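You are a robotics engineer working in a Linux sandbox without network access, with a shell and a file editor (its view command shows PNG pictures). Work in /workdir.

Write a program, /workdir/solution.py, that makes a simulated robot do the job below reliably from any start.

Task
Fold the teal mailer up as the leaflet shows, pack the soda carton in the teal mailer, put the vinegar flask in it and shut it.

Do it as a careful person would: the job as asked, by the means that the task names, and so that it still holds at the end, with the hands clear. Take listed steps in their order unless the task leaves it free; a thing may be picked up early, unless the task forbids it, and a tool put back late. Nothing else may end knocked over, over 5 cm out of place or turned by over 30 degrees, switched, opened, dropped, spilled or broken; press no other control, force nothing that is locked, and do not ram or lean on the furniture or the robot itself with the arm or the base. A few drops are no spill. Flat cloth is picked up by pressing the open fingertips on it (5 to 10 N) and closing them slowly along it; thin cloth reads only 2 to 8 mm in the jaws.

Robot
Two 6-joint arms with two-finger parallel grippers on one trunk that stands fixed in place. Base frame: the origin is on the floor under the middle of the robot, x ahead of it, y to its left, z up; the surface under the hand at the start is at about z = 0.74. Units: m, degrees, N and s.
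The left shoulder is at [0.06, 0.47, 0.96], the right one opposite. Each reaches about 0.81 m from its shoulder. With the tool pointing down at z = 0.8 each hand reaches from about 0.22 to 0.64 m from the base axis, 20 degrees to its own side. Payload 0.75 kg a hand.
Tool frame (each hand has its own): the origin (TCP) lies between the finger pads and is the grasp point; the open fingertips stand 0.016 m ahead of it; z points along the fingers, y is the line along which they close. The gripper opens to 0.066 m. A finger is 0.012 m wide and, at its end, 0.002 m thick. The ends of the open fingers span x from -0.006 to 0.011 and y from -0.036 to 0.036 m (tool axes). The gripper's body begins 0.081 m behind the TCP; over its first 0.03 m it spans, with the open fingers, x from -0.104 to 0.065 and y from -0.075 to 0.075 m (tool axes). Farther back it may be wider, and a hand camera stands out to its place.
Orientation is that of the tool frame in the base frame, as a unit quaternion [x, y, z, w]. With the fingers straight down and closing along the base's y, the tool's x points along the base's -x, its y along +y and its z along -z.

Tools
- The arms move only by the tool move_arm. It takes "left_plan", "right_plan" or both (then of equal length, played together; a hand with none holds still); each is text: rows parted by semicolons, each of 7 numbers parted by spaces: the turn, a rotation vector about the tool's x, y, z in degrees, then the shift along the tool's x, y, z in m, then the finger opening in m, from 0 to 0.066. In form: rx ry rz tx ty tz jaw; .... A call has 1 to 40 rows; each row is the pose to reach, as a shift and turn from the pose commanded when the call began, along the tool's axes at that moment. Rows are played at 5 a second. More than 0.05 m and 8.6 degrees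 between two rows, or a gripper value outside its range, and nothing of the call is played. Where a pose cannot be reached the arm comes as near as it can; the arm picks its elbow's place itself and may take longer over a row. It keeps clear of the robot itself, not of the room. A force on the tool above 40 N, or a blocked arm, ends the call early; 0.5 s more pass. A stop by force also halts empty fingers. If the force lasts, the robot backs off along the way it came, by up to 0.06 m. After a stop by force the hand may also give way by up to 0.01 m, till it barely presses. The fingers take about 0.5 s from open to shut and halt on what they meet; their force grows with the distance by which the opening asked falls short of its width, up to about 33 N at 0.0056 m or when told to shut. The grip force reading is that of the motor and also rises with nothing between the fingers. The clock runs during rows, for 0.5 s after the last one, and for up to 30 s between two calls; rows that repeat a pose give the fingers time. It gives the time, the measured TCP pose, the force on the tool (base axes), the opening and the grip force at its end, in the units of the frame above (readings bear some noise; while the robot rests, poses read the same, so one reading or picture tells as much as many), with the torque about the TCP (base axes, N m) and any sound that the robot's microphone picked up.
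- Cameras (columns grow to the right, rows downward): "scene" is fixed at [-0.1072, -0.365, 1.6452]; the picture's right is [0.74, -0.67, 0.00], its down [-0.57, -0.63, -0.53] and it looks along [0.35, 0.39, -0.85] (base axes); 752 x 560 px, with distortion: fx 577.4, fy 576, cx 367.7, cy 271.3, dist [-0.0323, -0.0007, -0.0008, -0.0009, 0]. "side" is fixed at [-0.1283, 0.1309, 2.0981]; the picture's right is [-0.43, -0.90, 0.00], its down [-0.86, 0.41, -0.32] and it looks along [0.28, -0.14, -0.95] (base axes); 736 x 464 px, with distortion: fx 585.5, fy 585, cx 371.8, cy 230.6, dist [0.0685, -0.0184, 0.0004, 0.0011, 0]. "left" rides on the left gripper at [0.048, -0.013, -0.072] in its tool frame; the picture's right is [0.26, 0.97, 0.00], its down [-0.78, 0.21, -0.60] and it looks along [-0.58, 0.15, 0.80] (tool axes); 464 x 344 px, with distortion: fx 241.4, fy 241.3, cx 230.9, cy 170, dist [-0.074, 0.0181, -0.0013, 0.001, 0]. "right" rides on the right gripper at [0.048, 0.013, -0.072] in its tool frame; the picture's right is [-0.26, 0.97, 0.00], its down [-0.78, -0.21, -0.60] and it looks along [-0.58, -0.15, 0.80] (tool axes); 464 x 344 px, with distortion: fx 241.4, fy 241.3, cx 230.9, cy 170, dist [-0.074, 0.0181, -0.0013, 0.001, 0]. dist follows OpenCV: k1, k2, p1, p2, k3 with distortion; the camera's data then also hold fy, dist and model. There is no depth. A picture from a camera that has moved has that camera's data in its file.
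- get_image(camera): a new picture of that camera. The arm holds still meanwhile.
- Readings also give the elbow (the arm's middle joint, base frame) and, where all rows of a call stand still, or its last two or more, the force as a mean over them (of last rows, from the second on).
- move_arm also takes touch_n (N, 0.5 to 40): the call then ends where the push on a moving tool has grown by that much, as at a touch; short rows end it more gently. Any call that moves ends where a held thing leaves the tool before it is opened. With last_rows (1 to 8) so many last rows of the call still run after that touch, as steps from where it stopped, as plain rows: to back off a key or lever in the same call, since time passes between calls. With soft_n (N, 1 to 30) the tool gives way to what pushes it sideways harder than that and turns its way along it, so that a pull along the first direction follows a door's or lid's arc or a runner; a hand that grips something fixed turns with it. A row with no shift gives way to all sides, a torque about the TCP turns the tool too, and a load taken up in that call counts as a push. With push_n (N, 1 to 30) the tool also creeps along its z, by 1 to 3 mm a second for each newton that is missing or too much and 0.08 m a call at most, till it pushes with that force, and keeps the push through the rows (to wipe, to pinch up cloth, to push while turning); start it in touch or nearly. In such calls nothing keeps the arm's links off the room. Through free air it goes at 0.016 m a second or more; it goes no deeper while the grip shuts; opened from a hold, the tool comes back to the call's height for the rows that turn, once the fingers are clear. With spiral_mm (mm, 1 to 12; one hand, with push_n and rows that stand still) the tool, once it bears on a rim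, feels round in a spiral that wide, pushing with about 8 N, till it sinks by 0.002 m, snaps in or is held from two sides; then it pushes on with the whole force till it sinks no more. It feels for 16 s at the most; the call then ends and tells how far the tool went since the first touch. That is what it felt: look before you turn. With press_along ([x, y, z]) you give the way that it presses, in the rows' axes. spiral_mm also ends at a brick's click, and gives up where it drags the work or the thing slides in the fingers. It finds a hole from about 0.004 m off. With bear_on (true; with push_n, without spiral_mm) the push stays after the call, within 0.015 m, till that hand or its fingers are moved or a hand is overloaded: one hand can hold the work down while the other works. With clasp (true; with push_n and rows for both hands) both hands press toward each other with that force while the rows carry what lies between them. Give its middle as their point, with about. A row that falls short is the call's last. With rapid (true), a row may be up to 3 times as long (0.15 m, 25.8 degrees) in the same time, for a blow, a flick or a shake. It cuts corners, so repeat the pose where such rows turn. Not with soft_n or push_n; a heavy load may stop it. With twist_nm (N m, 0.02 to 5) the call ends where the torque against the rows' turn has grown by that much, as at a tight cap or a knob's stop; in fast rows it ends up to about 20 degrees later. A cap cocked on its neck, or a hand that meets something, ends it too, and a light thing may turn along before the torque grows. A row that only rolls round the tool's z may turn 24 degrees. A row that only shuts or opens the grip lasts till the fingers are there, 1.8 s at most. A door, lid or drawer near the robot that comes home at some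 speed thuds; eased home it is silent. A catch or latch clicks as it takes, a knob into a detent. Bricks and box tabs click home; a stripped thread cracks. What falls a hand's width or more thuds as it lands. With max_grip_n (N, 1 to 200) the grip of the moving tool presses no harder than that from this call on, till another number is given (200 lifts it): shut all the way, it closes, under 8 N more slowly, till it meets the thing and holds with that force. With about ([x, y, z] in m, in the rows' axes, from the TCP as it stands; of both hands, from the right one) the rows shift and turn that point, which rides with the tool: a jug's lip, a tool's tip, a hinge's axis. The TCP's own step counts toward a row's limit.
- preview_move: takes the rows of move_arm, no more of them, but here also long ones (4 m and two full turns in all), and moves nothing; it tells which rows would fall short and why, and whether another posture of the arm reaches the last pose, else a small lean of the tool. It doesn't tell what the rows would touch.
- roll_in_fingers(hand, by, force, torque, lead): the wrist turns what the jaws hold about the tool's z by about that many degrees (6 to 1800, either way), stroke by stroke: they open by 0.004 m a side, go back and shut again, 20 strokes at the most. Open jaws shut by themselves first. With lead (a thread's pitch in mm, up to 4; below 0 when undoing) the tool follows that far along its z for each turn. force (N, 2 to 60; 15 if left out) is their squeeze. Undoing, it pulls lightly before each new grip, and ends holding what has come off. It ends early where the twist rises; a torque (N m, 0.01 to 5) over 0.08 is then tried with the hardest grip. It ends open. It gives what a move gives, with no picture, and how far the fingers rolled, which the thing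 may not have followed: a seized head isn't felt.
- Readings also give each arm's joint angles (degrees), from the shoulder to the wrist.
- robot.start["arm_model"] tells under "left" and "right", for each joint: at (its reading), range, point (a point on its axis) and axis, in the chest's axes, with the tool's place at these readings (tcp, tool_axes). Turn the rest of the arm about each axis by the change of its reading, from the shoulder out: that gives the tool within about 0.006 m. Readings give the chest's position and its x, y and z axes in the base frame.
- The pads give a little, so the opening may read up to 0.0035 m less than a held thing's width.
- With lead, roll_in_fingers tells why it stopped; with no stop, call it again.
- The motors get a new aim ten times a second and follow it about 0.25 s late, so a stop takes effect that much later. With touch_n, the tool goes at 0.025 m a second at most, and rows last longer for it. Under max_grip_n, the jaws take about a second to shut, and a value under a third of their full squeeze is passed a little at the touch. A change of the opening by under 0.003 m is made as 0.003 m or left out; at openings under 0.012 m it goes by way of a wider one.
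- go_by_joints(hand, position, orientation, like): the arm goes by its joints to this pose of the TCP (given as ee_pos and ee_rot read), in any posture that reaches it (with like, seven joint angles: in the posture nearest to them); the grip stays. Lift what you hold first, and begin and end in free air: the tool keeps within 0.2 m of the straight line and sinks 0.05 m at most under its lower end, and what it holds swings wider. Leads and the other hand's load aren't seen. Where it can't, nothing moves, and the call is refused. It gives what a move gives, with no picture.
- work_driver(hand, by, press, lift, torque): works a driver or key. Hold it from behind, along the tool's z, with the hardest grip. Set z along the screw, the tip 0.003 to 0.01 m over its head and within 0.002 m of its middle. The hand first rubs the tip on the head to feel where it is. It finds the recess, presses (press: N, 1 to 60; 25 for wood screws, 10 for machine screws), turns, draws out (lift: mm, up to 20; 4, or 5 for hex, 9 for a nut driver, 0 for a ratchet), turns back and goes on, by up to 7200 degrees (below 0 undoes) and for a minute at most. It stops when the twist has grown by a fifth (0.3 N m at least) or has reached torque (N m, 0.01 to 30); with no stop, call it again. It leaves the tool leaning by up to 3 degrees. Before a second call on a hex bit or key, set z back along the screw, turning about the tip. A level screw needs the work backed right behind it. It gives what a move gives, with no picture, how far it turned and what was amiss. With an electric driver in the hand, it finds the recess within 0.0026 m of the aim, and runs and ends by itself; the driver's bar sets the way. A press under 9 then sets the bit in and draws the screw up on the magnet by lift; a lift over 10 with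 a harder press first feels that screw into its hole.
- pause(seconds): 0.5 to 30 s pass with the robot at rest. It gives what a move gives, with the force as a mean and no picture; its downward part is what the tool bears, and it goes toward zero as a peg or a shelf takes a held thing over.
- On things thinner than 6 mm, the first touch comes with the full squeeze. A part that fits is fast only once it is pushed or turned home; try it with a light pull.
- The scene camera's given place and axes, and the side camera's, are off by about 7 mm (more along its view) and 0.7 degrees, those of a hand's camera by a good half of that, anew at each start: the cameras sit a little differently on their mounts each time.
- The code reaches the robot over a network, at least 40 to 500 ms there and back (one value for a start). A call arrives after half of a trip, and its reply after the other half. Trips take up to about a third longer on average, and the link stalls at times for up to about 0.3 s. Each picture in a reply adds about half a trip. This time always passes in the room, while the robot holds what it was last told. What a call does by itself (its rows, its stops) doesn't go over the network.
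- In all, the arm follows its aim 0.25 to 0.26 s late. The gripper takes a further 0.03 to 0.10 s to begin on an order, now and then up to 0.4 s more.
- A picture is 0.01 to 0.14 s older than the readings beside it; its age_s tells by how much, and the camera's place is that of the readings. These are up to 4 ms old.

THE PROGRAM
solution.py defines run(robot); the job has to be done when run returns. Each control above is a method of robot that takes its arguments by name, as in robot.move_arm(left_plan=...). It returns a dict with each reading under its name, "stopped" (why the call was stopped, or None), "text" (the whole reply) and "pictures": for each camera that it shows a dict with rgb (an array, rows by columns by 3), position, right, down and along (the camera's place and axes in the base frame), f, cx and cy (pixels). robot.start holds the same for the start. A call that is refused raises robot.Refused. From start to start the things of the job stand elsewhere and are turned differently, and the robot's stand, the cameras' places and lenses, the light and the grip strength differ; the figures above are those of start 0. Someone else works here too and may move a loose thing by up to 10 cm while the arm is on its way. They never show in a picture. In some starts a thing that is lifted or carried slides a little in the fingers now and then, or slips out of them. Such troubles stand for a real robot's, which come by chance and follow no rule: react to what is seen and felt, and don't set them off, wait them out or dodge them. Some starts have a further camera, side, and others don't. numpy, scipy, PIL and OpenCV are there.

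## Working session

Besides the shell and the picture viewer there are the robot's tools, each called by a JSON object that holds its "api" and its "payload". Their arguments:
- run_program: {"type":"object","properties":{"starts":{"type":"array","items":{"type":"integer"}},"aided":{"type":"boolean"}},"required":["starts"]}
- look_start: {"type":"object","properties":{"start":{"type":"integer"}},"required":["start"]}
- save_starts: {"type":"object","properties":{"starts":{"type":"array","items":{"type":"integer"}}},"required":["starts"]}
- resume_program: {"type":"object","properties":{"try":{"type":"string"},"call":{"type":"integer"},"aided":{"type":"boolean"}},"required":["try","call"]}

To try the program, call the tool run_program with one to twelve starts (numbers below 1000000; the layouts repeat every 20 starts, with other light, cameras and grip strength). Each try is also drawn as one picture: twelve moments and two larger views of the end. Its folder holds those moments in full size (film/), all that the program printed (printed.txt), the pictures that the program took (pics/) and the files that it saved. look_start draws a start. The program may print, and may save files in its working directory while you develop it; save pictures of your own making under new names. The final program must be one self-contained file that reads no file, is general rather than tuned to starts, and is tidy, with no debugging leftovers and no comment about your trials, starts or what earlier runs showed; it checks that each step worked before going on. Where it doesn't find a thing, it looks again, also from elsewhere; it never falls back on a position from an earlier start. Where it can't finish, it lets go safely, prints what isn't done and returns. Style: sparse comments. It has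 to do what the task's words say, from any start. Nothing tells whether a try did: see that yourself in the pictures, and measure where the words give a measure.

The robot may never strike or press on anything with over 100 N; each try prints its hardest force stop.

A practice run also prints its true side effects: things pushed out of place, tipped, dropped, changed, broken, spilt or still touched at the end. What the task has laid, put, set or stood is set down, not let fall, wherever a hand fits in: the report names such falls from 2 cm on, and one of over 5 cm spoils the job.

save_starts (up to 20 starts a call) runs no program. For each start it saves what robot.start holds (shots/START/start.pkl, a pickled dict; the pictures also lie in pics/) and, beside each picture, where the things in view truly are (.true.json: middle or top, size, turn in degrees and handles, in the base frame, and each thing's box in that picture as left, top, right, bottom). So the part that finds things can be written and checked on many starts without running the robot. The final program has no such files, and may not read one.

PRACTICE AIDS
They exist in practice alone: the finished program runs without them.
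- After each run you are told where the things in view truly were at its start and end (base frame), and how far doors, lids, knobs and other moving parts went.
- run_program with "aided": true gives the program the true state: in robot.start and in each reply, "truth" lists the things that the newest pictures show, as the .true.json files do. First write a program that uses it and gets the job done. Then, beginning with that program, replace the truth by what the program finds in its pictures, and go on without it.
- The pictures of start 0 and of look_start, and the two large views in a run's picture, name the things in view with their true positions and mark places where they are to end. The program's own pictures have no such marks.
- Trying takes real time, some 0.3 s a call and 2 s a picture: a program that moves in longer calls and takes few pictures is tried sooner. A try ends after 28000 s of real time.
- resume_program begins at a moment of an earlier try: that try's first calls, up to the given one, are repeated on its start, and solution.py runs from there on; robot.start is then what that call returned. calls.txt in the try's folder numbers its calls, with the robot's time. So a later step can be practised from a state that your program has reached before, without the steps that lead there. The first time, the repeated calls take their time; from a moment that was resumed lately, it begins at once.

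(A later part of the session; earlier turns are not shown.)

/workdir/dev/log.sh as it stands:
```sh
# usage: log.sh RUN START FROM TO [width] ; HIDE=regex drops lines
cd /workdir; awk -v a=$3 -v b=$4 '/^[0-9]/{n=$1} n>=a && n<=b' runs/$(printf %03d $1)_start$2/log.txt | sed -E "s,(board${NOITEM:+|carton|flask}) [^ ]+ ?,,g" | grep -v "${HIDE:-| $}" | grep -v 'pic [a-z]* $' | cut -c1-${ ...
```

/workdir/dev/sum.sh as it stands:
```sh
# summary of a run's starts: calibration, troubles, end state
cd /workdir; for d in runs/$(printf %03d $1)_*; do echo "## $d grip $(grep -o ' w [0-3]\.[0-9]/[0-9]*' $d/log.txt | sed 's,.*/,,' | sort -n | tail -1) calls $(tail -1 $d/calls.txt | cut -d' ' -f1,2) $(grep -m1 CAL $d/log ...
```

{"api": "run_program", "payload": {"starts": [3,7,18,1,4,10], "aided": true}}

```text
start 3: the program ran to its end; ended at 545 s after 221 calls; force stops 0; side effects: none; picture: runs/050_start3/film.png
truly, at the start (base frame, m): teal mailer middle [0.342, 0.08, 0.75], turned -90.0 degrees; soda carton middle [0.439, 0.368, 0.764], turned 65.0 degrees; teal mailer inside top [0.346, 0.08, 0.752], turned -90.0 degrees; vinegar flask middle [0.309, -0.242, 0.761], turned 150.0 degrees; teal mailer left back ear middle [0.427, 0.195, 0.75], turned to 0.0 degrees (shut 90.0, open 0.0); teal mailer left inner wall middle [0.342, 0.268, 0.75], turned to -0.0 degrees (shut 90.0, open 0.0); teal mailer left wall top middle [0.342, 0.236, 0.75], turned to -0.0 degrees (shut 90.0, open 0.0); teal mailer left lid wing middle [0.513, 0.184, 0.75], turned to 0.0 degrees (shut 90.0, open 0.0); teal mailer left outer wall middle [0.342, 0.203, 0.75], turned to 0.0 degrees (shut 90.0, open 0.0); teal mailer right front ear middle [0.257, -0.035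, 0.75], turned to -0.0 degrees (shut 90.0, open 0.0); teal mailer right wall top middle [0.342, -0.076, 0.75], turned to -0.0 degrees (shut 90.0, open 0.0); teal mailer right outer wall middle [0.342, -0.043, 0.75], turned to 0.0 degrees (shut 90.0, open 0.0); teal mailer right inner wall middle [0.342, -0.108, 0.75], turned to -0.0 degrees (shut 90.0, open 0.0); teal mailer left front ear middle [0.257, 0.195, 0.75], turned to -0.0 degrees (shut 90.0, open 0.0); teal mailer back wall middle [0.428, 0.08, 0.75], turned to -0.0 degrees (shut 90.0, open 0.0); teal mailer lid middle [0.512, 0.08, 0.75], turned to -0.0 degrees (shut 90.0, open 0.0)
truly, at the end (base frame, m): teal mailer middle [0.403, 0.024, 0.78], turned -100.0 degrees; soda carton middle [0.439, 0.368, 0.764], turned 65.0 degrees; teal mailer inside top [0.407, 0.023, 0.779], turned -100.0 degrees; vinegar flask middle [0.501, -0.28, 0.761], turned 0.0 degrees; teal mailer left front ear middle [0.407, 0.115, 0.822], turned to 88.7 degrees (shut 90.0, open 0.0); teal mailer right front ear middle [0.344, -0.082, 0.837], turned to -10.3 degrees (shut 90.0, open 0.0); teal mailer right inner wall middle [0.37, -0.161, 0.781], turned to -0.0 degrees (shut 90.0, open 0.0); teal mailer right wall top middle [0.376, -0.13, 0.781], turned to -0.0 degrees (shut 90.0, open 0.0); teal mailer front wall middle [0.369, 0.03, 0.835], turned to 86.5 degrees (shut 90.0, open 0.0); teal mailer left wall top middle [0.439, 0.173, 0.794], turned to -0.1 degrees (shut 90.0, open 0.0); teal mailer left outer wall middle [0.429, 0.143, 0.787], turned to 15.5 degrees (shut 90.0, open 0.0); teal mailer left inner wall middle [0.449, 0.203, 0.801], turned to 0.1 degrees (shut 90.0, open 0.0); teal mailer right outer wall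 middle [0.381, -0.097, 0.78], turned to 0.2 degrees (shut 90.0, open 0.0); cleaning kit board middle [0.42, 0.08, 0.744], turned -90.0 degrees; teal mailer right back ear middle [0.462, -0.081, 0.776], turned to 84.5 degrees (shut 90.0, open 0.0); teal mailer left back ear middle [0.495, 0.101, 0.775], turned to 85.2 degrees (shut 90.0, open 0.0)
truly, parts that move: teal mailer left back ear turns from 90 (shut) to 0 (open) degrees: 0 at the start, 0 to 166.7 on the way, 85.2 at the end; teal mailer left inner wall turns from 90 (shut) to 0 (open) degrees: -0 at the start, -0 to 0.9 on the way, 0.1 at the end; teal mailer left wall top turns from 90 (shut) to 0 (open) degrees: -0 at the start, -0.1 to 0.3 on the way, -0.1 at the end; teal mailer left lid wing turns from 90 (shut) to 0 (open) degrees: 0 at the start, 0 to 0 on the way, 0 at the end; teal mailer left outer wall turns from 90 (shut) to 0 (open) degrees: 0 at the start, -1.4 to 19.5 on the way, 15.5 at the end; teal mailer right front ear turns from 90 (shut) to 0 (open) degrees: -0 at the start, -24 to 0.2 on the way, -10.3 at the end; teal mailer right wall top turns from 90 (shut) to 0 (open) degrees: -0 at the start, -0 to -0 on the way, -0 at the end; teal mailer right outer wall turns from 90 (shut) to 0 (open) degrees: 0 at the start, 0 to 0.5 on the way, 0.2 at the end
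Trying to roll in the left wall: the right hand cannot reach [ 0.4 -0.1  0.8].
Trying to roll in the left wall: the right hand missed its hold.
Trying to roll in the left wall: the mailer does not look as it should.
Trying to roll in the left wall: the mailer does not look as it should.
Not done: roll in the left wall, fold the right front ear, roll in the right wall, pack the soda carton, put the vinegar flask in, fold the left wing, fold the

start 7: the program ran to its end; ended at 353 s after 161 calls; force stops 0; side effects: none; picture: runs/050_start7/film.png
truly, at the start (base frame, m): teal mailer middle [0.292, -0.07, 0.75], turned -90.0 degrees; soda carton middle [0.382, 0.296, 0.764], turned -177.0 degrees; teal mailer inside top [0.296, -0.07, 0.752], turned -90.0 degrees; vinegar flask middle [0.409, -0.375, 0.761], turned 122.0 degrees; teal mailer left outer wall middle [0.292, 0.053, 0.75], turned to 0.0 degrees (shut 90.0, open 0.0); teal mailer left wall top middle [0.292, 0.086, 0.75], turned to -0.0 degrees (shut 90.0, open 0.0); teal mailer left inner wall middle [0.292, 0.118, 0.75], turned to -0.0 degrees (shut 90.0, open 0.0); teal mailer left front ear middle [0.207, 0.045, 0.75], turned to -0.0 degrees (shut 90.0, open 0.0); teal mailer left back ear middle [0.377, 0.045, 0.75], turned to 0.0 degrees (shut 90.0, open 0.0); teal mailer right outer wall middle [0.292, -0.193, 0.75], turned to 0.0 degrees (shut 90.0, open 0.0); teal mailer right wall top middle [0.292, -0.226, 0.75], turned to -0.0 degrees (shut 90.0, open 0.0); teal mailer right back ear middle [0.377, -0.185, 0.75], turned to 0.0 degrees (shut 90.0, open 0.0); teal mailer right inner wall middle [0.292, -0.258, 0.75], turned to -0.0 degrees (shut 90.0, open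 0.0); teal mailer right front ear middle [0.207, -0.185, 0.75], turned to -0.0 degrees (shut 90.0, open 0.0); teal mailer back wall middle [0.378, -0.07, 0.75], turned to -0.0 degrees (shut 90.0, open 0.0); teal mailer front wall middle [0.206, -0.07, 0.75], turned to 0.0 degrees (shut 90.0, open 0.0)
truly, at the end (base frame, m): teal mailer middle [0.31, -0.006, 0.783], turned -91.0 degrees; soda carton middle [0.382, 0.296, 0.764], turned -177.0 degrees; teal mailer inside top [0.314, -0.006, 0.782], turned -91.0 degrees; vinegar flask middle [0.409, -0.375, 0.761], turned 122.0 degrees; teal mailer front wall middle [0.239, -0.005, 0.832], turned to 0.2 degrees (shut 90.0, open 0.0); teal mailer right outer wall middle [0.308, -0.129, 0.784], turned to 0.8 degrees (shut 90.0, open 0.0); teal mailer right back ear middle [0.383, -0.1, 0.776], turned to 83.7 degrees (shut 90.0, open 0.0); teal mailer left front ear middle [0.242, 0.11, 0.832], turned to 0.3 degrees (shut 90.0, open 0.0); teal mailer right wall top middle [0.308, -0.162, 0.784], turned to 0.0 degrees (shut 90.0, open 0.0); teal mailer right front ear middle [0.239, -0.12, 0.832], turned to -0.0 degrees (shut 90.0, open 0.0); cleaning kit board middle [0.37, -0.07, 0.744], turned -90.0 degrees; teal mailer right inner wall middle [0.308, -0.194, 0.784], turned to -0.0 degrees (shut 90.0, open 0.0); teal mailer back wall middle [0.386, -0.007, 0.751], turned to 34.7 degrees (shut 90.0, open 0.0); teal mailer right lid wing middle [0.469, -0.112, 0.751], turned to 0.0 degrees (shut 90.0, open 0.0); teal mailer left outer wall middle [0.312, 0.117, 0.784], turned to 0.7 degrees (shut 90.0, open 0.0); teal mailer left wall top middle [0.313, 0.15, 0.784], turned to 0.0 degrees (shut 90.0, open 0.0)
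truly, parts that move: teal mailer left outer wall turns from 90 (shut) to 0 (open) degrees: 0 at the start, 0 to 0.8 on the way, 0.7 at the end; teal mailer left wall top turns from 90 (shut) to 0 (open) degrees: -0 at the start, -0 to -0 on the way, 0 at the end; teal mailer left inner wall turns from 90 (shut) to 0 (open) degrees: -0 at the start, -0 to -0 on the way, 0 at the end; teal mailer left front ear turns from 90 (shut) to 0 (open) degrees: -0 at the start, -0 to 0.3 on the way, 0.3 at the end; teal mailer left back ear turns from 90 (shut) to 0 (open) degrees: 0 at the start, 0 to 170.5 on the way, 86.4 at the end; teal mailer right outer wall turns from 90 (shut) to 0 (open) degrees: 0 at the start, 0 to 1.1 on the way, 0.8 at the end; teal mailer right wall top turns from 90 (shut) to 0 (open) degrees: -0 at the start, -0 to -0 on the way, 0 at the end; teal mailer right back ear turns from 90 (shut) to 0 (open) degrees: 0 at the start, 0 to 167.8 on the way, 83.7 at the end
Trying to raise the back and front walls: a move ended early: left hand out of reach, approached as far as the arm can.
Trying to raise the back and front walls: a move ended early: left hand out of reach, approached as far as the arm can.
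Trying to raise the back and front walls: a move ended early: left hand out of reach, approached as far as the arm can.
Trying to raise the back and front walls: a move ended early: left hand out of reach, approached as far as the arm can.
Not done: raise the back and front walls, fold the front wall and its left ear, roll in the left wall, fold the right front ear, roll in the right wall, pack th

start 18: the program ran to its end; ended at 1214 s after 428 calls; force stops 0; side effects: none; picture: runs/050_start18/film.png
truly, at the start (base frame, m): teal mailer middle [0.34, 0.056, 0.75], turned -90.0 degrees; soda carton middle [0.335, 0.333, 0.764], turned 31.0 degrees; teal mailer inside top [0.344, 0.056, 0.752], turned -90.0 degrees; vinegar flask middle [0.299, -0.216, 0.761], turned -179.0 degrees; teal mailer left wall top middle [0.339, 0.211, 0.75], turned to -0.0 degrees (shut 90.0, open 0.0); teal mailer left inner wall middle [0.339, 0.244, 0.75], turned to -0.0 degrees (shut 90.0, open 0.0); teal mailer left outer wall middle [0.339, 0.179, 0.75], turned to 0.0 degrees (shut 90.0, open 0.0); teal mailer left back ear middle [0.424, 0.171, 0.75], turned to -0.0 degrees (shut 90.0, open 0.0); teal mailer left front ear middle [0.255, 0.17, 0.75], turned to -0.0 degrees (shut 90.0, open 0.0); teal mailer left lid wing middle [0.511, 0.16, 0.75], turned to 0.0 degrees (shut 90.0, open 0.0); teal mailer back wall middle [0.426, 0.056, 0.75], turned to -0.0 degrees (shut 90.0, open 0.0); teal mailer right front ear middle [0.255, -0.06, 0.75], turned to -0.0 degrees (shut 90.0, open 0.0); cleaning kit board middle [0.418, 0.056, 0.744], turned -90.0 degrees; teal mailer right wall top middle [0.34, -0.1, 0.75], turned to -0.0 degrees (shut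 90.0, open 0.0); teal mailer right outer wall middle [0.34, -0.067, 0.75], turned to 0.0 degrees (shut 90.0, open 0.0); teal mailer right inner wall middle [0.34, -0.133, 0.75], turned to -0.0 degrees (shut 90.0, open 0.0)
truly, at the end (base frame, m): teal mailer middle [0.359, 0.001, 0.75], turned -90.0 degrees; soda carton middle [0.361, 0.035, 0.767], turned 0.0 degrees; teal mailer inside top [0.363, 0.001, 0.752], turned -90.0 degrees; vinegar flask middle [0.362, -0.037, 0.764], turned 0.0 degrees; teal mailer left wall top middle [0.359, 0.091, 0.81], turned to 81.8 degrees (shut 90.0, open 0.0); teal mailer right wall top middle [0.359, -0.09, 0.81], turned to 83.5 degrees (shut 90.0, open 0.0); teal mailer left outer wall middle [0.359, 0.094, 0.78], turned to 89.6 degrees (shut 90.0, open 0.0); teal mailer left front ear middle [0.327, 0.091, 0.779], turned to 89.5 degrees (shut 90.0, open 0.0); teal mailer right outer wall middle [0.359, -0.093, 0.78], turned to 89.6 degrees (shut 90.0, open 0.0); teal mailer right front ear middle [0.327, -0.09, 0.779], turned to 89.5 degrees (shut 90.0, open 0.0); teal mailer left inner wall middle [0.359, 0.087, 0.781], turned to 97.5 degrees (shut 90.0, open 0.0); teal mailer right inner wall middle [0.359, -0.086, 0.781], turned to 95.7 degrees (shut 90.0, open 0.0); teal mailer left lid wing middle [0.359, 0.081, 0.786], turned to 94.5 degrees (shut 90.0, open 0.0); teal mailer right lid wing middle [0.359, -0.08, 0.786], turned to 93.6 degrees (shut 90.0, open 0.0); teal mailer right back ear middle [0.39, -0.09, 0.778], turned to 89.5 degrees (shut 90.0, open 0.0); teal mailer left back ear middle [0.39, 0.091, 0.778], turned to 89.5 degrees (shut 90.0, open 0.0)
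truly, parts that move: teal mailer left wall top turns from 90 (shut) to 0 (open) degrees: -0 at the start, -0.2 to 98.8 on the way, 81.8 at the end; teal mailer left inner wall turns from 90 (shut) to 0 (open) degrees: -0 at the start, -0 to 109.9 on the way, 97.5 at the end; teal mailer left outer wall turns from 90 (shut) to 0 (open) degrees: 0 at the start, -2.2 to 90.4 on the way, 89.6 at the end; teal mailer left back ear turns from 90 (shut) to 0 (open) degrees: -0 at the start, -0 to 166 on the way, 89.5 at the end; teal mailer left front ear turns from 90 (shut) to 0 (open) degrees: -0 at the start, -27.9 to 172 on the way, 89.5 at the end; teal mailer left lid wing turns from 90 (shut) to 0 (open) degrees: 0 at the start, -3.3 to 172 on the way, 94.5 at the end; teal mailer back wall turns from 90 (shut) to 0 (open) degrees: -0 at the start, -0 to 91.3 on the way, 91.2 at the end; teal mailer right front ear turns from 90 (shut) to 0 (open) degrees: -0 at the start, -27.9 to 172 on the way, 89.5 at the end
The mailer is folded, packed and shut.

start 1: the program ran to its end; ended at 692 s after 264 calls; force stops 0; side effects: none; picture: runs/050_start1/film.png
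truly, at the start (base frame, m): teal mailer middle [0.342, 0.03, 0.75], turned -90.0 degrees; soda carton middle [0.341, 0.353, 0.764], turned -56.0 degrees; teal mailer inside top [0.346, 0.03, 0.752], turned -90.0 degrees; vinegar flask middle [0.408, -0.262, 0.761], turned -134.0 degrees; teal mailer left wall top middle [0.342, 0.186, 0.75], turned to -0.0 degrees (shut 90.0, open 0.0); teal mailer left inner wall middle [0.342, 0.218, 0.75], turned to -0.0 degrees (shut 90.0, open 0.0); teal mailer left outer wall middle [0.342, 0.153, 0.75], turned to 0.0 degrees (shut 90.0, open 0.0); teal mailer left back ear middle [0.427, 0.145, 0.75], turned to 0.0 degrees (shut 90.0, open 0.0); teal mailer left front ear middle [0.257, 0.145, 0.75], turned to -0.0 degrees (shut 90.0, open 0.0); teal mailer left lid wing middle [0.513, 0.134, 0.75], turned to 0.0 degrees (shut 90.0, open 0.0); teal mailer right front ear middle [0.257, -0.085, 0.75], turned to -0.0 degrees (shut 90.0, open 0.0); teal mailer right outer wall middle [0.342, -0.093, 0.75], turned to 0.0 degrees (shut 90.0, open 0.0); teal mailer back wall middle [0.428, 0.03, 0.75], turned to -0.0 degrees (shut 90.0, open 0.0); teal mailer front wall middle [0.256, 0.03, 0.75], turned to 0.0 degrees (shut 90.0, open 0.0); cleaning kit board middle [0.42, 0.03, 0.744], turned -90.0 degrees; teal mailer right wall top middle [0.342, -0.126, 0.75], turned to -0.0 degrees (shut 90.0, open 0.0)
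truly, at the end (base frame, m): teal mailer middle [0.34, 0.016, 0.791], turned -114.0 degrees; soda carton middle [0.341, 0.353, 0.764], turned -56.0 degrees; teal mailer inside top [0.343, 0.014, 0.789], turned -114.0 degrees; vinegar flask middle [0.489, -0.284, 0.761], turned 0.0 degrees; teal mailer left front ear middle [0.374, 0.1, 0.839], turned to 88.5 degrees (shut 90.0, open 0.0); teal mailer right front ear middle [0.27, -0.079, 0.856], turned to -6.7 degrees (shut 90.0, open 0.0); teal mailer right inner wall middle [0.264, -0.156, 0.792], turned to -0.0 degrees (shut 90.0, open 0.0); teal mailer left wall top middle [0.424, 0.121, 0.825], turned to 47.5 degrees (shut 90.0, open 0.0); teal mailer right wall top middle [0.277, -0.127, 0.792], turned to -0.0 degrees (shut 90.0, open 0.0); teal mailer left outer wall middle [0.4, 0.112, 0.807], turned to 50.4 degrees (shut 90.0, open 0.0); teal mailer left inner wall middle [0.424, 0.092, 0.836], turned to 56.7 degrees (shut 90.0, open 0.0); teal mailer right outer wall middle [0.29, -0.097, 0.791], turned to 0.4 degrees (shut 90.0, open 0.0); teal mailer front wall middle [0.319, 0.025, 0.855], turned to 80.8 degrees (shut 90.0, open 0.0); teal mailer right back ear middle [0.365, -0.095, 0.776], turned to 86.3 degrees (shut 90.0, open 0.0); teal mailer right lid wing middle [0.439, -0.142, 0.751], turned to 0.0 degrees (shut 90.0, open 0.0); teal mailer left back ear middle [0.439, 0.073, 0.775], turned to 85.0 degrees (shut 90.0, open 0.0)
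truly, parts that move: teal mailer left wall top turns from 90 (shut) to 0 (open) degrees: -0 at the start, -0.1 to 97.3 on the way, 47.5 at the end; teal mailer left inner wall turns from 90 (shut) to 0 (open) degrees: -0 at the start, -0 to 110.5 on the way, 56.7 at the end; teal mailer left outer wall turns from 90 (shut) to 0 (open) degrees: 0 at the start, -1.6 to 90.4 on the way, 50.4 at the end; teal mailer left back ear turns from 90 (shut) to 0 (open) degrees: 0 at the start, 0 to 169.9 on the way, 85 at the end; teal mailer left front ear turns from 90 (shut) to 0 (open) degrees: -0 at the start, -18.8 to 166.3 on the way, 88.5 at the end; teal mailer left lid wing turns from 90 (shut) to 0 (open) degrees: 0 at the start, -4.4 to 0.3 on the way, -1.4 at the end; teal mailer right front ear turns from 90 (shut) to 0 (open) degrees: -0 at the start, -18.8 to 0.6 on the way, -6.7 at the end; teal mailer right outer wall turns from 90 (shut) to 0 (open) degrees: 0 at the start, 0 to 2 on the way, 0.4 at the end
Trying to roll in the left wall: the tabs did not click home.
Trying to roll in the left wall: the left hand cannot reach [0.4 0.2 0.9] [ 27.   6. 127.  60.  39. 178.].
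Trying to roll in the left wall: the left hand cannot reach [0.4 0.2 0.9] [ 26.   7. 126.  59.  40. 177.].
Trying to roll in the left wall: the mailer does not look as it should.
Not done: roll in the left wall, fold the right front ear, roll in the right wall, pack the soda carton, put the vinegar flask in, fold the left wing, fold the

start 4: the program ran to its end; ended at 733 s after 283 calls; force stops 0; side effects: none; picture: runs/050_start4/film.png
truly, at the start (base frame, m): teal mailer middle [0.342, 0.03, 0.75], turned -90.0 degrees; soda carton middle [0.285, 0.327, 0.764], turned -69.0 degrees; teal mailer inside top [0.346, 0.03, 0.752], turned -90.0 degrees; vinegar flask middle [0.438, -0.312, 0.761], turned 46.0 degrees; teal mailer right outer wall middle [0.342, -0.093, 0.75], turned to 0.0 degrees (shut 90.0, open 0.0); teal mailer right wall top middle [0.342, -0.126, 0.75], turned to -0.0 degrees (shut 90.0, open 0.0); teal mailer left outer wall middle [0.342, 0.153, 0.75], turned to 0.0 degrees (shut 90.0, open 0.0); teal mailer left wall top middle [0.342, 0.186, 0.75], turned to -0.0 degrees (shut 90.0, open 0.0); teal mailer left front ear middle [0.257, 0.145, 0.75], turned to -0.0 degrees (shut 90.0, open 0.0); teal mailer right inner wall middle [0.342, -0.158, 0.75], turned to -0.0 degrees (shut 90.0, open 0.0); teal mailer right front ear middle [0.257, -0.085, 0.75], turned to -0.0 degrees (shut 90.0, open 0.0); teal mailer left inner wall middle [0.342, 0.218, 0.75], turned to -0.0 degrees (shut 90.0, open 0.0); teal mailer right back ear middle [0.427, -0.085, 0.75], turned to 0.0 degrees (shut 90.0, open 0.0); teal mailer left back ear middle [0.427, 0.145, 0.75], turned to 0.0 degrees (shut 90.0, open 0.0); teal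 mailer front wall middle [0.256, 0.03, 0.75], turned to 0.0 degrees (shut 90.0, open 0.0); teal mailer back wall middle [0.428, 0.03, 0.75], turned to -0.0 degrees (shut 90.0, open 0.0)
truly, at the end (base frame, m): teal mailer middle [0.352, 0.006, 0.75], turned -95.0 degrees; soda carton middle [0.285, 0.327, 0.764], turned -69.0 degrees; teal mailer inside top [0.356, 0.006, 0.752], turned -95.0 degrees; vinegar flask middle [0.439, -0.312, 0.761], turned 46.0 degrees; teal mailer right back ear middle [0.4, -0.09, 0.788], turned to 85.3 degrees (shut 90.0, open 0.0); teal mailer right front ear middle [0.279, -0.102, 0.778], turned to -9.0 degrees (shut 90.0, open 0.0); teal mailer right outer wall middle [0.34, -0.116, 0.751], turned to 0.1 degrees (shut 90.0, open 0.0); teal mailer right wall top middle [0.337, -0.149, 0.751], turned to -0.0 degrees (shut 90.0, open 0.0); teal mailer front wall middle [0.293, 0.012, 0.78], turned to 85.0 degrees (shut 90.0, open 0.0); teal mailer right inner wall middle [0.334, -0.181, 0.751], turned to -0.0 degrees (shut 90.0, open 0.0); teal mailer back wall middle [0.428, -0.001, 0.772], turned to 47.1 degrees (shut 90.0, open 0.0); teal mailer right lid wing middle [0.476, -0.109, 0.835], turned to 0.0 degrees (shut 90.0, open 0.0); cleaning kit board middle [0.42, 0.03, 0.744], turned -90.0 degrees; teal mailer left wall top middle [0.364, 0.137, 0.799], turned to 42.2 degrees (shut 90.0, open 0.0); teal mailer lid middle [0.485, -0.006, 0.834], turned to 0.2 degrees (shut 90.0, open 0.0); teal mailer left inner wall middle [0.362, 0.11, 0.814], turned to 63.5 degrees (shut 90.0, open 0.0)
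truly, parts that move: teal mailer right outer wall turns from 90 (shut) to 0 (open) degrees: 0 at the start, 0 to 1.7 on the way, 0.1 at the end; teal mailer right wall top turns from 90 (shut) to 0 (open) degrees: -0 at the start, -0 to -0 on the way, -0 at the end; teal mailer left outer wall turns from 90 (shut) to 0 (open) degrees: 0 at the start, -1.8 to 90.4 on the way, 50.2 at the end; teal mailer left wall top turns from 90 (shut) to 0 (open) degrees: -0 at the start, -0.2 to 76.3 on the way, 42.2 at the end; teal mailer left front ear turns from 90 (shut) to 0 (open) degrees: -0 at the start, -22.1 to 171.1 on the way, 88.7 at the end; teal mailer right inner wall turns from 90 (shut) to 0 (open) degrees: -0 at the start, -0 to -0 on the way, -0 at the end; teal mailer right front ear turns from 90 (shut) to 0 (open) degrees: -0 at the start, -22.1 to 0.3 on the way, -9 at the end; teal mailer left inner wall turns from 90 (shut) to 0 (open) degrees: -0 at the start, -0 to 111 on the way, 63.5 at the end
Trying to roll in the left wall: the tabs did not click home.
Trying to roll in the left wall: the left hand cannot reach [0.4 0.2 0.9] [ 24.   7. 126.  62.  44. 177.].
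Trying to roll in the left wall: the left hand cannot reach [0.4 0.2 0.9] [ 23.   9. 124.  60.  47. 177.].
Trying to roll in the left wall: the left hand cannot reach [0.4 0.2 0.9] [ 22.  11. 122.  58.  49. 176.].
Not done: roll in the left wall, fold the right front ear, roll in the right wall, pack the soda carton, put the vinegar flask in, fold the left wing, fold the

start 10: the program ran to its end; ended at 740 s after 307 calls; force stops 0; side effects: none; picture: runs/050_start10/film.png
truly, at the start (base frame, m): teal mailer middle [0.292, 0.03, 0.75], turned -90.0 degrees; soda carton middle [0.418, 0.327, 0.764], turned 179.0 degrees; teal mailer inside top [0.296, 0.03, 0.752], turned -90.0 degrees; vinegar flask middle [0.392, -0.289, 0.761], turned 32.0 degrees; teal mailer left outer wall middle [0.292, 0.153, 0.75], turned to 0.0 degrees (shut 90.0, open 0.0); teal mailer left wall top middle [0.292, 0.186, 0.75], turned to -0.0 degrees (shut 90.0, open 0.0); teal mailer left inner wall middle [0.292, 0.218, 0.75], turned to -0.0 degrees (shut 90.0, open 0.0); teal mailer left back ear middle [0.377, 0.145, 0.75], turned to 0.0 degrees (shut 90.0, open 0.0); teal mailer left front ear middle [0.207, 0.145, 0.75], turned to -0.0 degrees (shut 90.0, open 0.0); teal mailer right wall top middle [0.292, -0.126, 0.75], turned to -0.0 degrees (shut 90.0, open 0.0); teal mailer right outer wall middle [0.292, -0.093, 0.75], turned to 0.0 degrees (shut 90.0, open 0.0); teal mailer right inner wall middle [0.292, -0.158, 0.75], turned to -0.0 degrees (shut 90.0, open 0.0); teal mailer right front ear middle [0.207, -0.085, 0.75], turned to -0.0 degrees (shut 90.0, open 0.0); teal mailer back wall middle [0.378, 0.03, 0.75], turned to -0.0 degrees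 (shut 90.0, open 0.0); teal mailer left lid wing middle [0.463, 0.133, 0.75], turned to 0.0 degrees (shut 90.0, open 0.0); cleaning kit board middle [0.37, 0.03, 0.744], turned -90.0 degrees
truly, at the end (base frame, m): teal mailer middle [0.364, -0.009, 0.75], turned -90.0 degrees; soda carton middle [0.418, 0.327, 0.764], turned 179.0 degrees; teal mailer inside top [0.368, -0.009, 0.752], turned -90.0 degrees; vinegar flask middle [0.495, -0.283, 0.761], turned 179.0 degrees; teal mailer right back ear middle [0.422, -0.1, 0.788], turned to 85.7 degrees (shut 90.0, open 0.0); teal mailer right front ear middle [0.301, -0.123, 0.778], turned to -12.2 degrees (shut 90.0, open 0.0); teal mailer right outer wall middle [0.364, -0.132, 0.751], turned to 0.1 degrees (shut 90.0, open 0.0); teal mailer right wall top middle [0.364, -0.164, 0.751], turned to -0.0 degrees (shut 90.0, open 0.0); teal mailer front wall middle [0.306, -0.008, 0.78], turned to 86.0 degrees (shut 90.0, open 0.0); teal mailer right inner wall middle [0.364, -0.197, 0.751], turned to -0.0 degrees (shut 90.0, open 0.0); teal mailer back wall middle [0.441, -0.009, 0.772], turned to 47.1 degrees (shut 90.0, open 0.0); teal mailer right lid wing middle [0.499, -0.112, 0.835], turned to 0.0 degrees (shut 90.0, open 0.0); cleaning kit board middle [0.37, 0.03, 0.744], turned -90.0 degrees; teal mailer left wall top middle [0.365, 0.123, 0.799], turned to 43.9 degrees (shut 90.0, open 0.0); teal mailer lid middle [0.498, -0.009, 0.834], turned to 0.3 degrees (shut 90.0, open 0.0); teal mailer left inner wall middle [0.365, 0.096, 0.813], turned to 63.9 degrees (shut 90.0, open 0.0)
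truly, parts that move: teal mailer left outer wall turns from 90 (shut) to 0 (open) degrees: 0 at the start, -1.5 to 90.4 on the way, 49.6 at the end; teal mailer left wall top turns from 90 (shut) to 0 (open) degrees: -0 at the start, -0 to 91.5 on the way, 43.9 at the end; teal mailer left inner wall turns from 90 (shut) to 0 (open) degrees: -0 at the start, -0 to 119.4 on the way, 63.9 at the end; teal mailer left back ear turns from 90 (shut) to 0 (open) degrees: 0 at the start, 0 to 171.8 on the way, 87.4 at the end; teal mailer left front ear turns from 90 (shut) to 0 (open) degrees: -0 at the start, -27.5 to 172 on the way, 89 at the end; teal mailer right wall top turns from 90 (shut) to 0 (open) degrees: -0 at the start, -0.1 to -0 on the way, -0 at the end; teal mailer right outer wall turns from 90 (shut) to 0 (open) degrees: 0 at the start, 0 to 1 on the way, 0.1 at the end; teal mailer right inner wall turns from 90 (shut) to 0 (open) degrees: -0 at the start, -0 to -0 on the way, -0 at the end
Trying to raise the back and front walls: a move ended early: left hand out of reach, approached as far as the arm can.
Trying to raise the back and front walls: a move ended early: left hand out of reach, approached as far as the arm can.
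Trying to roll in the left wall: the tabs did not click home.
Trying to roll in the left wall: the left hand cannot reach [0.3 0.2 0.9] [ 30.   6. 126.  60.  37. 177.].
Trying to roll in the left wall: the left hand cannot reach [0.4 0.2 0.9] [ 29.   7. 125.  59.  38. 177.].
Trying to roll in the left wall: the left hand cannot reach [0.4 0.2 0.9] [ 29.   7. 124.  59.  39. 176.].
Not done: roll in the left wall, fold the right front ear, roll in the right wall, pack the soda carton, put the vinegar flask in, fold the left wing, fold the
```

```bash
cd /workdir; sh dev/sum.sh 50; for s in 1 4 10 18; do echo "#### $s"; a=$(grep -m1 -n ' hold_back\| take r' runs/050_start$s/log.txt | head -1); grep '^== [56]' runs/050_start$s/log.txt; done
```

```text
## runs/050_start1 grip 34 calls 264 692.1 err [3.5 3.4 0.4] 0.5 ag 3371 0.87 min 0.78
  211 roll in the left wall: the tabs did not click home.
  232 roll in the left wall: the left hand cannot reach [0.4 0.2 0.9] [ 27.   6. 127.  60.  39. 178.].
  252 roll in the left wall: the left hand cannot reach [0.4 0.2 0.9] [ 26.   7. 126.  59.  40. 177.].
  260 roll in the left wall: the mailer does not look as it should.
  264 Not done: roll in the left wall, fold the right front ear, roll in the right wall, pack the soda carton, put t
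## runs/050_start10 grip 33 calls 307 739.8 err [2.1 1.4 0.3] 0.4 ag 3462 0.87 min 0.75
  122 raise the back and front walls: a move ended early: left hand out of reach, approached as far as the arm can.
  138 raise the back and front walls: a move ended early: left hand out of reach, approached as far as the arm can.
  240 roll in the left wall: the tabs did not click home.
  261 roll in the left wall: the left hand cannot reach [0.3 0.2 0.9] [ 30.   6. 126.  60.  37. 177.].
  282 roll in the left wall: the left hand cannot reach [0.4 0.2 0.9] [ 29.   7. 125.  59.  38. 177.].
  303 roll in the left wall: the left hand cannot reach [0.4 0.2 0.9] [ 29.   7. 124.  59.  39. 176.].
  307 Not done: roll in the left wall, fold the right front ear, roll in the right wall, pack the soda carton, put t
## runs/050_start18 grip 34 calls 428 1213.8 err [ 2.4 -3.6  1.6] 0.1 ag 3338 0.86 min 0.76
## runs/050_start3 grip 34 calls 221 545.1 err [-1.4 -0.4  0.8] -0.2 ag 3374 0.84 min 0.78
  189 roll in the left wall: the right hand cannot reach [ 0.4 -0.1  0.8].
  203 roll in the left wall: the right hand missed its hold.
  210 roll in the left wall: the mailer does not look as it should.
  217 roll in the left wall: the mailer does not look as it should.
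  221 Not done: roll in the left wall, fold the right front ear, roll in the right wall, pack the soda carton, put t
## runs/050_start4 grip 34 calls 283 732.5 err [12.4 -1.2 -0.4] -0.0 ag 3292 0.83 min 0.75
  210 roll in the left wall: the tabs did not click home.
  233 roll in the left wall: the left hand cannot reach [0.4 0.2 0.9] [ 24.   7. 126.  62.  44. 177.].
  256 roll in the left wall: the left hand cannot reach [0.4 0.2 0.9] [ 23.   9. 124.  60.  47. 177.].
  279 roll in the left wall: the left hand cannot reach [0.4 0.2 0.9] [ 22.  11. 122.  58.  49. 176.].
  283 Not done: roll in the left wall, fold the right front ear, roll in the right wall, pack the soda carton, put t
## runs/050_start7 grip 34 calls 161 352.9 err [4.  5.8 0.3] 1.2 ag 3317 0.86 min 0.73
  109 raise the back and front walls: a move ended early: left hand out of reach, approached as far as the arm can.
  125 raise the back and front walls: a move ended early: left hand out of reach, approached as far as the arm can.
  141 raise the back and front walls: a move ended early: left hand out of reach, approached as far as the arm can.
  157 raise the back and front walls: a move ended early: left hand out of reach, approached as far as the arm can.
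  161 Not done: raise the back and front walls, fold the front wall and its left ear, roll in the left wall, fold th
#### 1
== 5 roll in the left wall after call 169 t 423.2
== 5 roll in the left wall after call 222 t 565.6
== 5 roll in the left wall after call 243 t 629.0
#### 4
== 5 roll in the left wall after call 168 t 423.1
== 5 roll in the left wall after call 224 t 569.3
== 5 roll in the left wall after call 247 t 632.7
== 5 roll in the left wall after call 270 t 696.9
#### 10
== 5 roll in the left wall after call 198 t 448.5
== 5 roll in the left wall after call 251 t 581.1
== 5 roll in the left wall after call 272 t 640.0
== 5 roll in the left wall after call 293 t 698.7
#### 18
== 5 roll in the left wall after call 181 t 518.9
== 6 fold the right front ear after call 236 t 683.4
```

```bash
cd /workdir; export NOITEM=1; echo 18; HIDE=xx sh dev/log.sh 50 18 203 228 170; echo 1; HIDE=xx sh dev/log.sh 50 1 190 222 170;  echo 4; HIDE=xx sh dev/log.sh 50 4 190 214 170; echo 10; HIDE=xx sh dev/log.sh 50 10 220 244 170
```

```text
18
203 grip r 51,-95,34 e -2,-2,2 F -5,-4,0 w 1.8/33 | Rbe 80 box 364,4,-0.5
204 crank r 26,-90,16 e 2,1,0 F 0,-1,4 w 1.8/32 | Rbe 90 BACK 87 tilt 1 box 367,7,-0.5
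205 bear r 26,-90,16 e 1,-1,-2 F 2,2,10 w 1.9/33 | Rbe 89 BACK 88 tilt 0 box 368,6,-1.0
206 look l -20,170,115 e -1,0,1 F -6,5,1 w 65.9/0 | BACK 89
207 LOOK l 371,1,-0.8 err 2.4,-5.3,0.2 ag 246 0.90 BACK 88(89) Lo 16(16) Lt -4(0) Li 6(0) Rbe 92(89) 1s
208 crank r 24,-89,19 e -1,-1,-3 F -1,1,4 w 1.8/33 | Rbe 88 BACK 84
209 reach l -12,228,12 e -1,1,0 F -1,0,4 w 0.0/24 | box 368,6,-1.5
210 sweep_wall l -12,83,99 e 0,1,0 F -7,10,1 w 0.0/24 | Rbe 91 Li 6 Lt 8 Lo 90 Lbe 90 box 365,1,0.5
211 crank r 22,-89,16 e 0,-3,-4 F 0,0,13 w 1.8/33 | Rbe 92 Lt 7 BACK 90 box 365,1,1.0
212 roll_wall l -12,81,33 e 2,-6,5 F -3,6,5 w 35.4/0 | Lt 99 Li 34 Lfe 94 Lw -1 box 364,0,2.0
213 roll_wall l -12,84,12 e -1,-7,3 F -5,7,4 w 27.4/2 | Li 61 Lfe 91 Lt 98 FRONT 88 BACK 91
215 seat l -12,90,12 e 1,-4,4 F 3,-10,-2 w 8.5/25 | Li 110 Lfe 90 Lt 70 box 364,0,1.5
216 seat l -12,90,12 e -2,-1,-2 F 0,-4,3 w 10.1/2 | Li 107 Rbe 90 Lt 73 box 363,3,0.5
217 let_go l -12,90,12 e -2,0,-2 F 4,-6,-5 w 24.0/0 | Li 105 Lt 74 box 363,4,0.5
218 let_go l -17,90,77 e 0,0,0 F 0,1,-6 w 24.0/0 | Lt 75 Li 104
219 reach l 0,300,130 e 0,0,0 F 8,-4,-2 w 65.9/0 | FRONT 87 LID -1 Li 103
220 reach l -9,102,79 e 0,0,1 F 2,0,4 w 60.0/0 | Lt 77 Li 102 Lw -2
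221 steady l -9,87,64 e 0,-2,2 F -2,4,21 w 59.5/0 | Lt 80 Li 99 box 364,4,0.5
221   !! heard : click, click
222 let_go l -9,87,64 e 0,-3,3 F -3,3,7 w 59.8/0 | Lw -3
223 let_go l -9,101,78 e 0,-2,-1 F 7,-6,-5 w 60.0/0 | Lw -2
224 look l -20,170,115 e 1,-1,2 F 8,-6,-4 w 65.9/0 | FRONT 88
225 LOOK l 366,-1,0.5 err 2.1,-4.6,-0.0 ag 139 0.97 BACK 90(91) Lt 84(80) Li 96(99) Rbe 93(90) 1s
226 let_go r 25,-87,16 e -2,-2,-4 F -1,-3,1 w 29.8/0 | Rbe 88
227 let_go r -5,-87,68 e 2,0,2 F 5,7,-5 w 29.8/0 | 
228 look l -20,170,115 e 0,0,-2 F 4,-5,-3 w 65.9/0 | 
228 look r -20,-170,115 e 1,-1,1 F 6,6,-2 w 63.8/0 | 
1
190 take r 51,-95,34 e -2,-1,0 F 14,12,-4 w 40.0/0 | 
191 grip r 51,-95,34 e -2,-1,0 F 13,10,0 w 1.8/32 | Rbe 79
192 crank r 26,-90,16 e 0,-1,0 F 2,2,4 w 1.8/32 | Rbe 89 Ro 0 BACK 87 FRONT 84 tilt 1 box 363,-1,-1.5
193 bear r 26,-90,16 e 0,-2,-1 F 3,2,12 w 1.8/33 | Rbe 88 tilt 0
194 look l -20,170,115 e -2,-2,1 F 5,-6,-3 w 65.8/0 | BACK 88
195 LOOK l 367,1,-0.6 err 3.7,2.3,0.9 ag 231 0.97 BACK 87(88) Lo 16(16) Lt -5(0) Li 7(0) Rfe 0(-7) Rbe 92(88) 1s
196 crank r 26,-89,19 e -1,-2,-3 F -2,-2,6 w 1.8/33 | BACK 84
197 reach l -12,228,12 e 0,2,2 F -2,0,4 w 0.0/24 | 
198 sweep_wall l -12,83,99 e 3,2,-1 F -6,10,0 w 0.0/25 | Rbe 91 Li 6 Lt 7 Lo 90 Lfe 90 Lbe 90 box 360,-4,0.5
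199 crank r 24,-89,16 e 0,-3,-3 F 2,2,14 w 1.8/33 | Li 5 Lt 6 BACK 90 box 360,-5,0.5
200 roll_wall l -12,81,33 e 3,-4,5 F -5,7,4 w 35.2/1 | Lt 97 Rbe 92 Li 40 Lo 88 Lbe 89 Lw -2 BACK 91 box 359,-6,1.5
201 roll_wall l -12,84,12 e 1,-6,4 F -4,6,5 w 27.4/1 | Li 63 Lo 89 Lbe 90 FRONT 86 box 358,-6,2.0
203 seat l -12,89,12 e 1,-4,4 F 5,-9,-3 w 8.5/33 | Lo 90 Li 110 Lt 70 box 359,-6,1.5
204 seat l -12,89,12 e -2,-1,-2 F 0,-2,4 w 9.4/4 | Rbe 90 box 358,-4,1.0
205 let_go l -12,89,12 e -2,1,-2 F 2,-2,-5 w 24.2/0 | Li 109 box 358,-3,1.0
206 let_go l -17,89,77 e 2,1,-1 F 0,1,-5 w 24.2/0 | 
207 reach l 0,300,130 e 0,0,-1 F 8,-4,-1 w 63.8/0 | BACK 92 FRONT 85 LID -1
208 reach l -9,102,79 e 1,0,1 F 2,-1,4 w 60.8/0 | Li 108 Lw -4
209 steady l -9,87,64 e 1,1,2 F -3,6,23 w 60.1/0 | box 358,-3,0.5
210 let_go l -9,87,64 e 1,1,2 F -9,12,9 w 60.2/0 | Lt 69 Li 93 box 359,-3,0.5
211 let_go l -9,101,78 e 0,-2,1 F 6,-6,-6 w 60.8/0 | Lt 68 Lo 89 Li 74 Lw -2
Trying to roll in the left wall: the tabs did not click home.
212 let_go l -9,99,79 e 0,0,0 F -1,2,-2 w 65.8/0 | Lt 67 Li 72 Lw -4
213 let_go l -9,138,117 e 1,-1,1 F 8,-6,-6 w 65.9/0 | Lw -1 Lt 66 box 359,-4,0.5
214 let_go r 22,-92,11 e -2,-3,-4 F 2,4,2 w 21.8/0 | Rbe 86 Lt 48 Li 57 Lo 51 BACK 47 Lfe 88 Lbe 84 box 357,-3,0.5
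215 let_go r -6,-91,59 e 0,1,1 F 5,8,-4 w 21.8/0 | 
216 look l -19,167,115 e 2,0,0 F 8,-7,-2 w 65.9/0 | 
216 look r -20,-170,115 e 0,-1,-1 F 6,8,-2 w 65.8/0 | 
217 look l -20,170,115 e 0,0,0 F 7,-4,-3 w 65.9/0 | 
217 look r -20,-170,115 e 0,-2,-1 F 6,6,-2 w 65.8/0 | 
219 LOOK lr 362,0,1.1 err 4.4,3.3,0.6 ag 464 0.88 BACK 46(47) Lo 53(51) Lt 49(48) Li 54(57) Rfe 0(-7) 2s
220 locate l -105,332,220 e 1,-1,1 F -1,-1,-5 w 65.9/0 | 
220 locate r -118,-328,220 e 1,2,2 F -1,0,-5 w 65.8/0 | 
222 SPOT soda 340,357,305 like 1.23 err -1,4,1
222 SPOT vine 498,-279,0 like 1.06 err 9,5,0
== 5 roll in the left wall after call 222 t 565.6
4
190 grip r 51,-95,34 e -1,0,3 F -5,-5,0 w 1.6/33 | Rbe 79 box 352,1,-0.5
191 crank r 26,-90,16 e 1,2,2 F 0,0,6 w 1.6/33 | Rbe 89 BACK 87 FRONT 85 box 358,4,-1.5
192 bear r 26,-90,16 e 1,1,1 F 1,2,14 w 1.6/33 | Rbe 88 BACK 88 box 357,3,-1.5
193 look l -20,170,115 e -1,-2,2 F -4,4,0 w 65.6/0 | 
194 LOOK l 370,1,-1.1 err 12.4,-2.0,0.2 ag 240 0.95 BACK 88(88) Lo 17(16) Lt -7(-0) Li 9(0) Rfe 0(-9) Rbe 91(88) 1s
195 crank r 24,-92,19 e 0,1,-1 F 0,-1,8 w 1.6/33 | Rbe 87 BACK 85
196 reach l -12,228,12 e 1,0,1 F -2,1,4 w 0.0/26 | Rbe 88
197 sweep_wall l -12,83,99 e 1,3,-1 F -6,8,2 w 0.0/25 | Li 6 Rbe 90 Lt 7 Lo 90 Lfe 90 Lbe 90 box 352,-1,1.5
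198 crank r 22,-92,16 e -1,0,-1 F 0,1,14 w 1.6/33 | Rbe 91 BACK 91 box 353,0,1.0
199 roll_wall l -12,81,33 e 2,-4,5 F -4,6,5 w 35.6/1 | Lt 76 Li 61 Rbe 92 Lo 86 Lfe 89 Lbe 89 Lw -2 box 352,-1,2.0
200 roll_wall l -12,83,12 e 1,-3,2 F -4,6,4 w 27.6/1 | Li 88 Lo 89 Lt 75 Lbe 90
202 seat l -12,89,12 e 1,-3,0 F 8,-13,-6 w 8.4/22 | Lo 90 Li 111 Rbe 91 Lfe 90 Lt 69 box 353,-1,1.5
203 seat l -12,89,12 e 0,-2,-1 F 0,0,4 w 9.6/4 | BACK 92 box 352,0,1.5
204 let_go l -12,89,12 e -1,-1,0 F 4,-6,-5 w 24.8/0 | Li 105 Lt 68
205 let_go l -17,90,77 e 1,0,-1 F 1,0,-6 w 24.4/0 | Li 64 Lt 43 Lfe 89 Lo 54 Lbe 88 box 352,1,1.5
206 reach l 0,300,130 e -1,-1,0 F 7,-2,-2 w 66.0/0 | LID -1
207 reach l -9,102,79 e 0,-2,1 F 2,0,4 w 60.0/0 | Rbe 90 Lt 42 Lo 51 Lw -4 box 353,1,1.0
208 steady l -9,87,64 e 0,-2,2 F -4,3,19 w 60.0/0 | Li 70 Lt 49 Lo 57 Lfe 93 box 354,1,0.5
209 let_go l -9,87,64 e 0,-3,2 F -5,3,4 w 60.0/0 | Lfe 94
210 let_go l -9,101,78 e -1,-1,-1 F 5,-5,-5 w 60.0/0 | Li 64 Lt 42 Lo 50 Lw -2 Lfe 89 box 354,2,0.5
Trying to roll in the left wall: the tabs did not click home.
211 let_go l -10,101,77 e 0,0,1 F 0,0,2 w 66.0/0 | Rbe 89 Lw -3 box 354,2,0.0
212 let_go l -10,140,116 e 0,0,0 F 6,-3,-5 w 66.0/0 | Lw -1
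213 let_go r 20,-90,14 e -1,-1,-3 F 0,-1,2 w 21.6/0 | Rbe 85 BACK 46 Lbe 87 box 353,2,0.0
214 let_go r -7,-91,62 e 1,1,0 F 4,8,-4 w 21.6/0 | 
10
220 grip r 51,-95,34 e -2,-4,-1 F 7,6,0 w 1.8/32 | Rbe 80 box 366,-8,-1.5
221 crank r 26,-90,16 e 4,0,2 F 2,3,5 w 1.8/32 | Rbe 91 Ro 0 BACK 86 tilt 1 box 368,-6,-1.0
222 bear r 26,-90,16 e 3,-1,-2 F 0,0,11 w 1.8/33 | Rbe 90 BACK 88 tilt 0 box 369,-6,-1.5
223 look l -20,170,115 e 0,0,1 F -4,5,1 w 65.5/0 | 
224 LOOK l 371,-5,-0.9 err 2.2,0.6,0.5 ag 228 0.96 BACK 87(88) Lo 16(16) Lt -5(0) Li 7(0) 1s
225 crank r 24,-88,19 e 2,-2,-3 F -1,-2,6 w 1.8/32 | Rbe 89 BACK 85
226 reach l -12,228,12 e 0,0,1 F -2,1,3 w 0.0/23 | Rbe 90 box 368,-6,-2.0
227 sweep_wall l -12,83,99 e 1,2,0 F -5,9,1 w 0.0/23 | Rbe 93 Li 6 Lt 7 Lo 90 Lfe 90 Lbe 90 box 365,-10,0.5
228 crank r 22,-88,15 e 2,-4,-2 F 1,0,13 w 1.8/32 | Rbe 94 BACK 91 box 363,-11,1.5
229 roll_wall l -12,81,33 e 28,7,25 F -6,18,23 w 34.7/0 | Rbe 95 Lt 92 Li 14 Lbe 89 Lo 82 Lw -10 box 361,-13,2.5
230 roll_wall l -12,84,12 e 32,1,38 F -9,23,30 w 26.9/2 | Lt 62 Li 78 Lo 86 Lw 0 Lfe 89
232 seat l -12,89,12 e 32,-4,39 F 7,-2,23 w 8.5/30 | Lt 60 Lbe 90 Li 119 Lo 90 Lw -2 Lfe 90
233 seat l -12,89,12 e 31,-4,38 F 1,7,34 w 9.2/10 | Lt 59 Li 118 Lw -1
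234 let_go l -12,89,12 e 30,-4,41 F 1,4,26 w 24.4/1 | Li 92
235 let_go l -17,89,77 e 0,0,2 F 1,0,-5 w 24.2/0 | Rbe 96 Li 68 Lt 47 Lw 1 Lo 51 Lfe 88 Lbe 88 BACK 92 box 357,-14,4.5
236 reach l 0,300,130 e -1,1,1 F 7,-4,-1 w 64.2/0 | LID 1 box 358,-14,4.5
237 reach l -9,102,79 e 1,-2,2 F 1,1,4 w 61.0/0 | Rbe 94 Lw -7 box 363,-12,2.0
238 steady l -9,87,64 e 1,-2,2 F -2,4,19 w 60.7/0 | Li 70 Rbe 93 Lt 50 Lo 52 Lfe 91 Lw -6 box 364,-11,1.0
239 let_go l -9,87,64 e 1,-2,2 F -2,3,5 w 61.0/0 | Lfe 95 Lw -7
240 let_go l -9,101,78 e -2,-3,-1 F 4,-6,-7 w 61.0/0 | Li 68 Lt 47 Lo 51 Lw -5 Lfe 89
Trying to roll in the left wall: the tabs did not click home.
241 let_go l -11,98,77 e 0,0,-1 F 0,0,3 w 66.0/0 | Lw -6
242 let_go l -10,137,115 e 1,0,1 F 5,-5,-5 w 66.0/0 | Lw -1
243 let_go r 24,-91,11 e 1,-2,-2 F -1,-3,3 w 21.9/0 | Rbe 86 Lt 44 Li 64 BACK 47 Lo 50 box 362,-11,1.5
244 let_go r -5,-91,58 e 2,0,1 F 4,6,-6 w 21.9/0 | 
```

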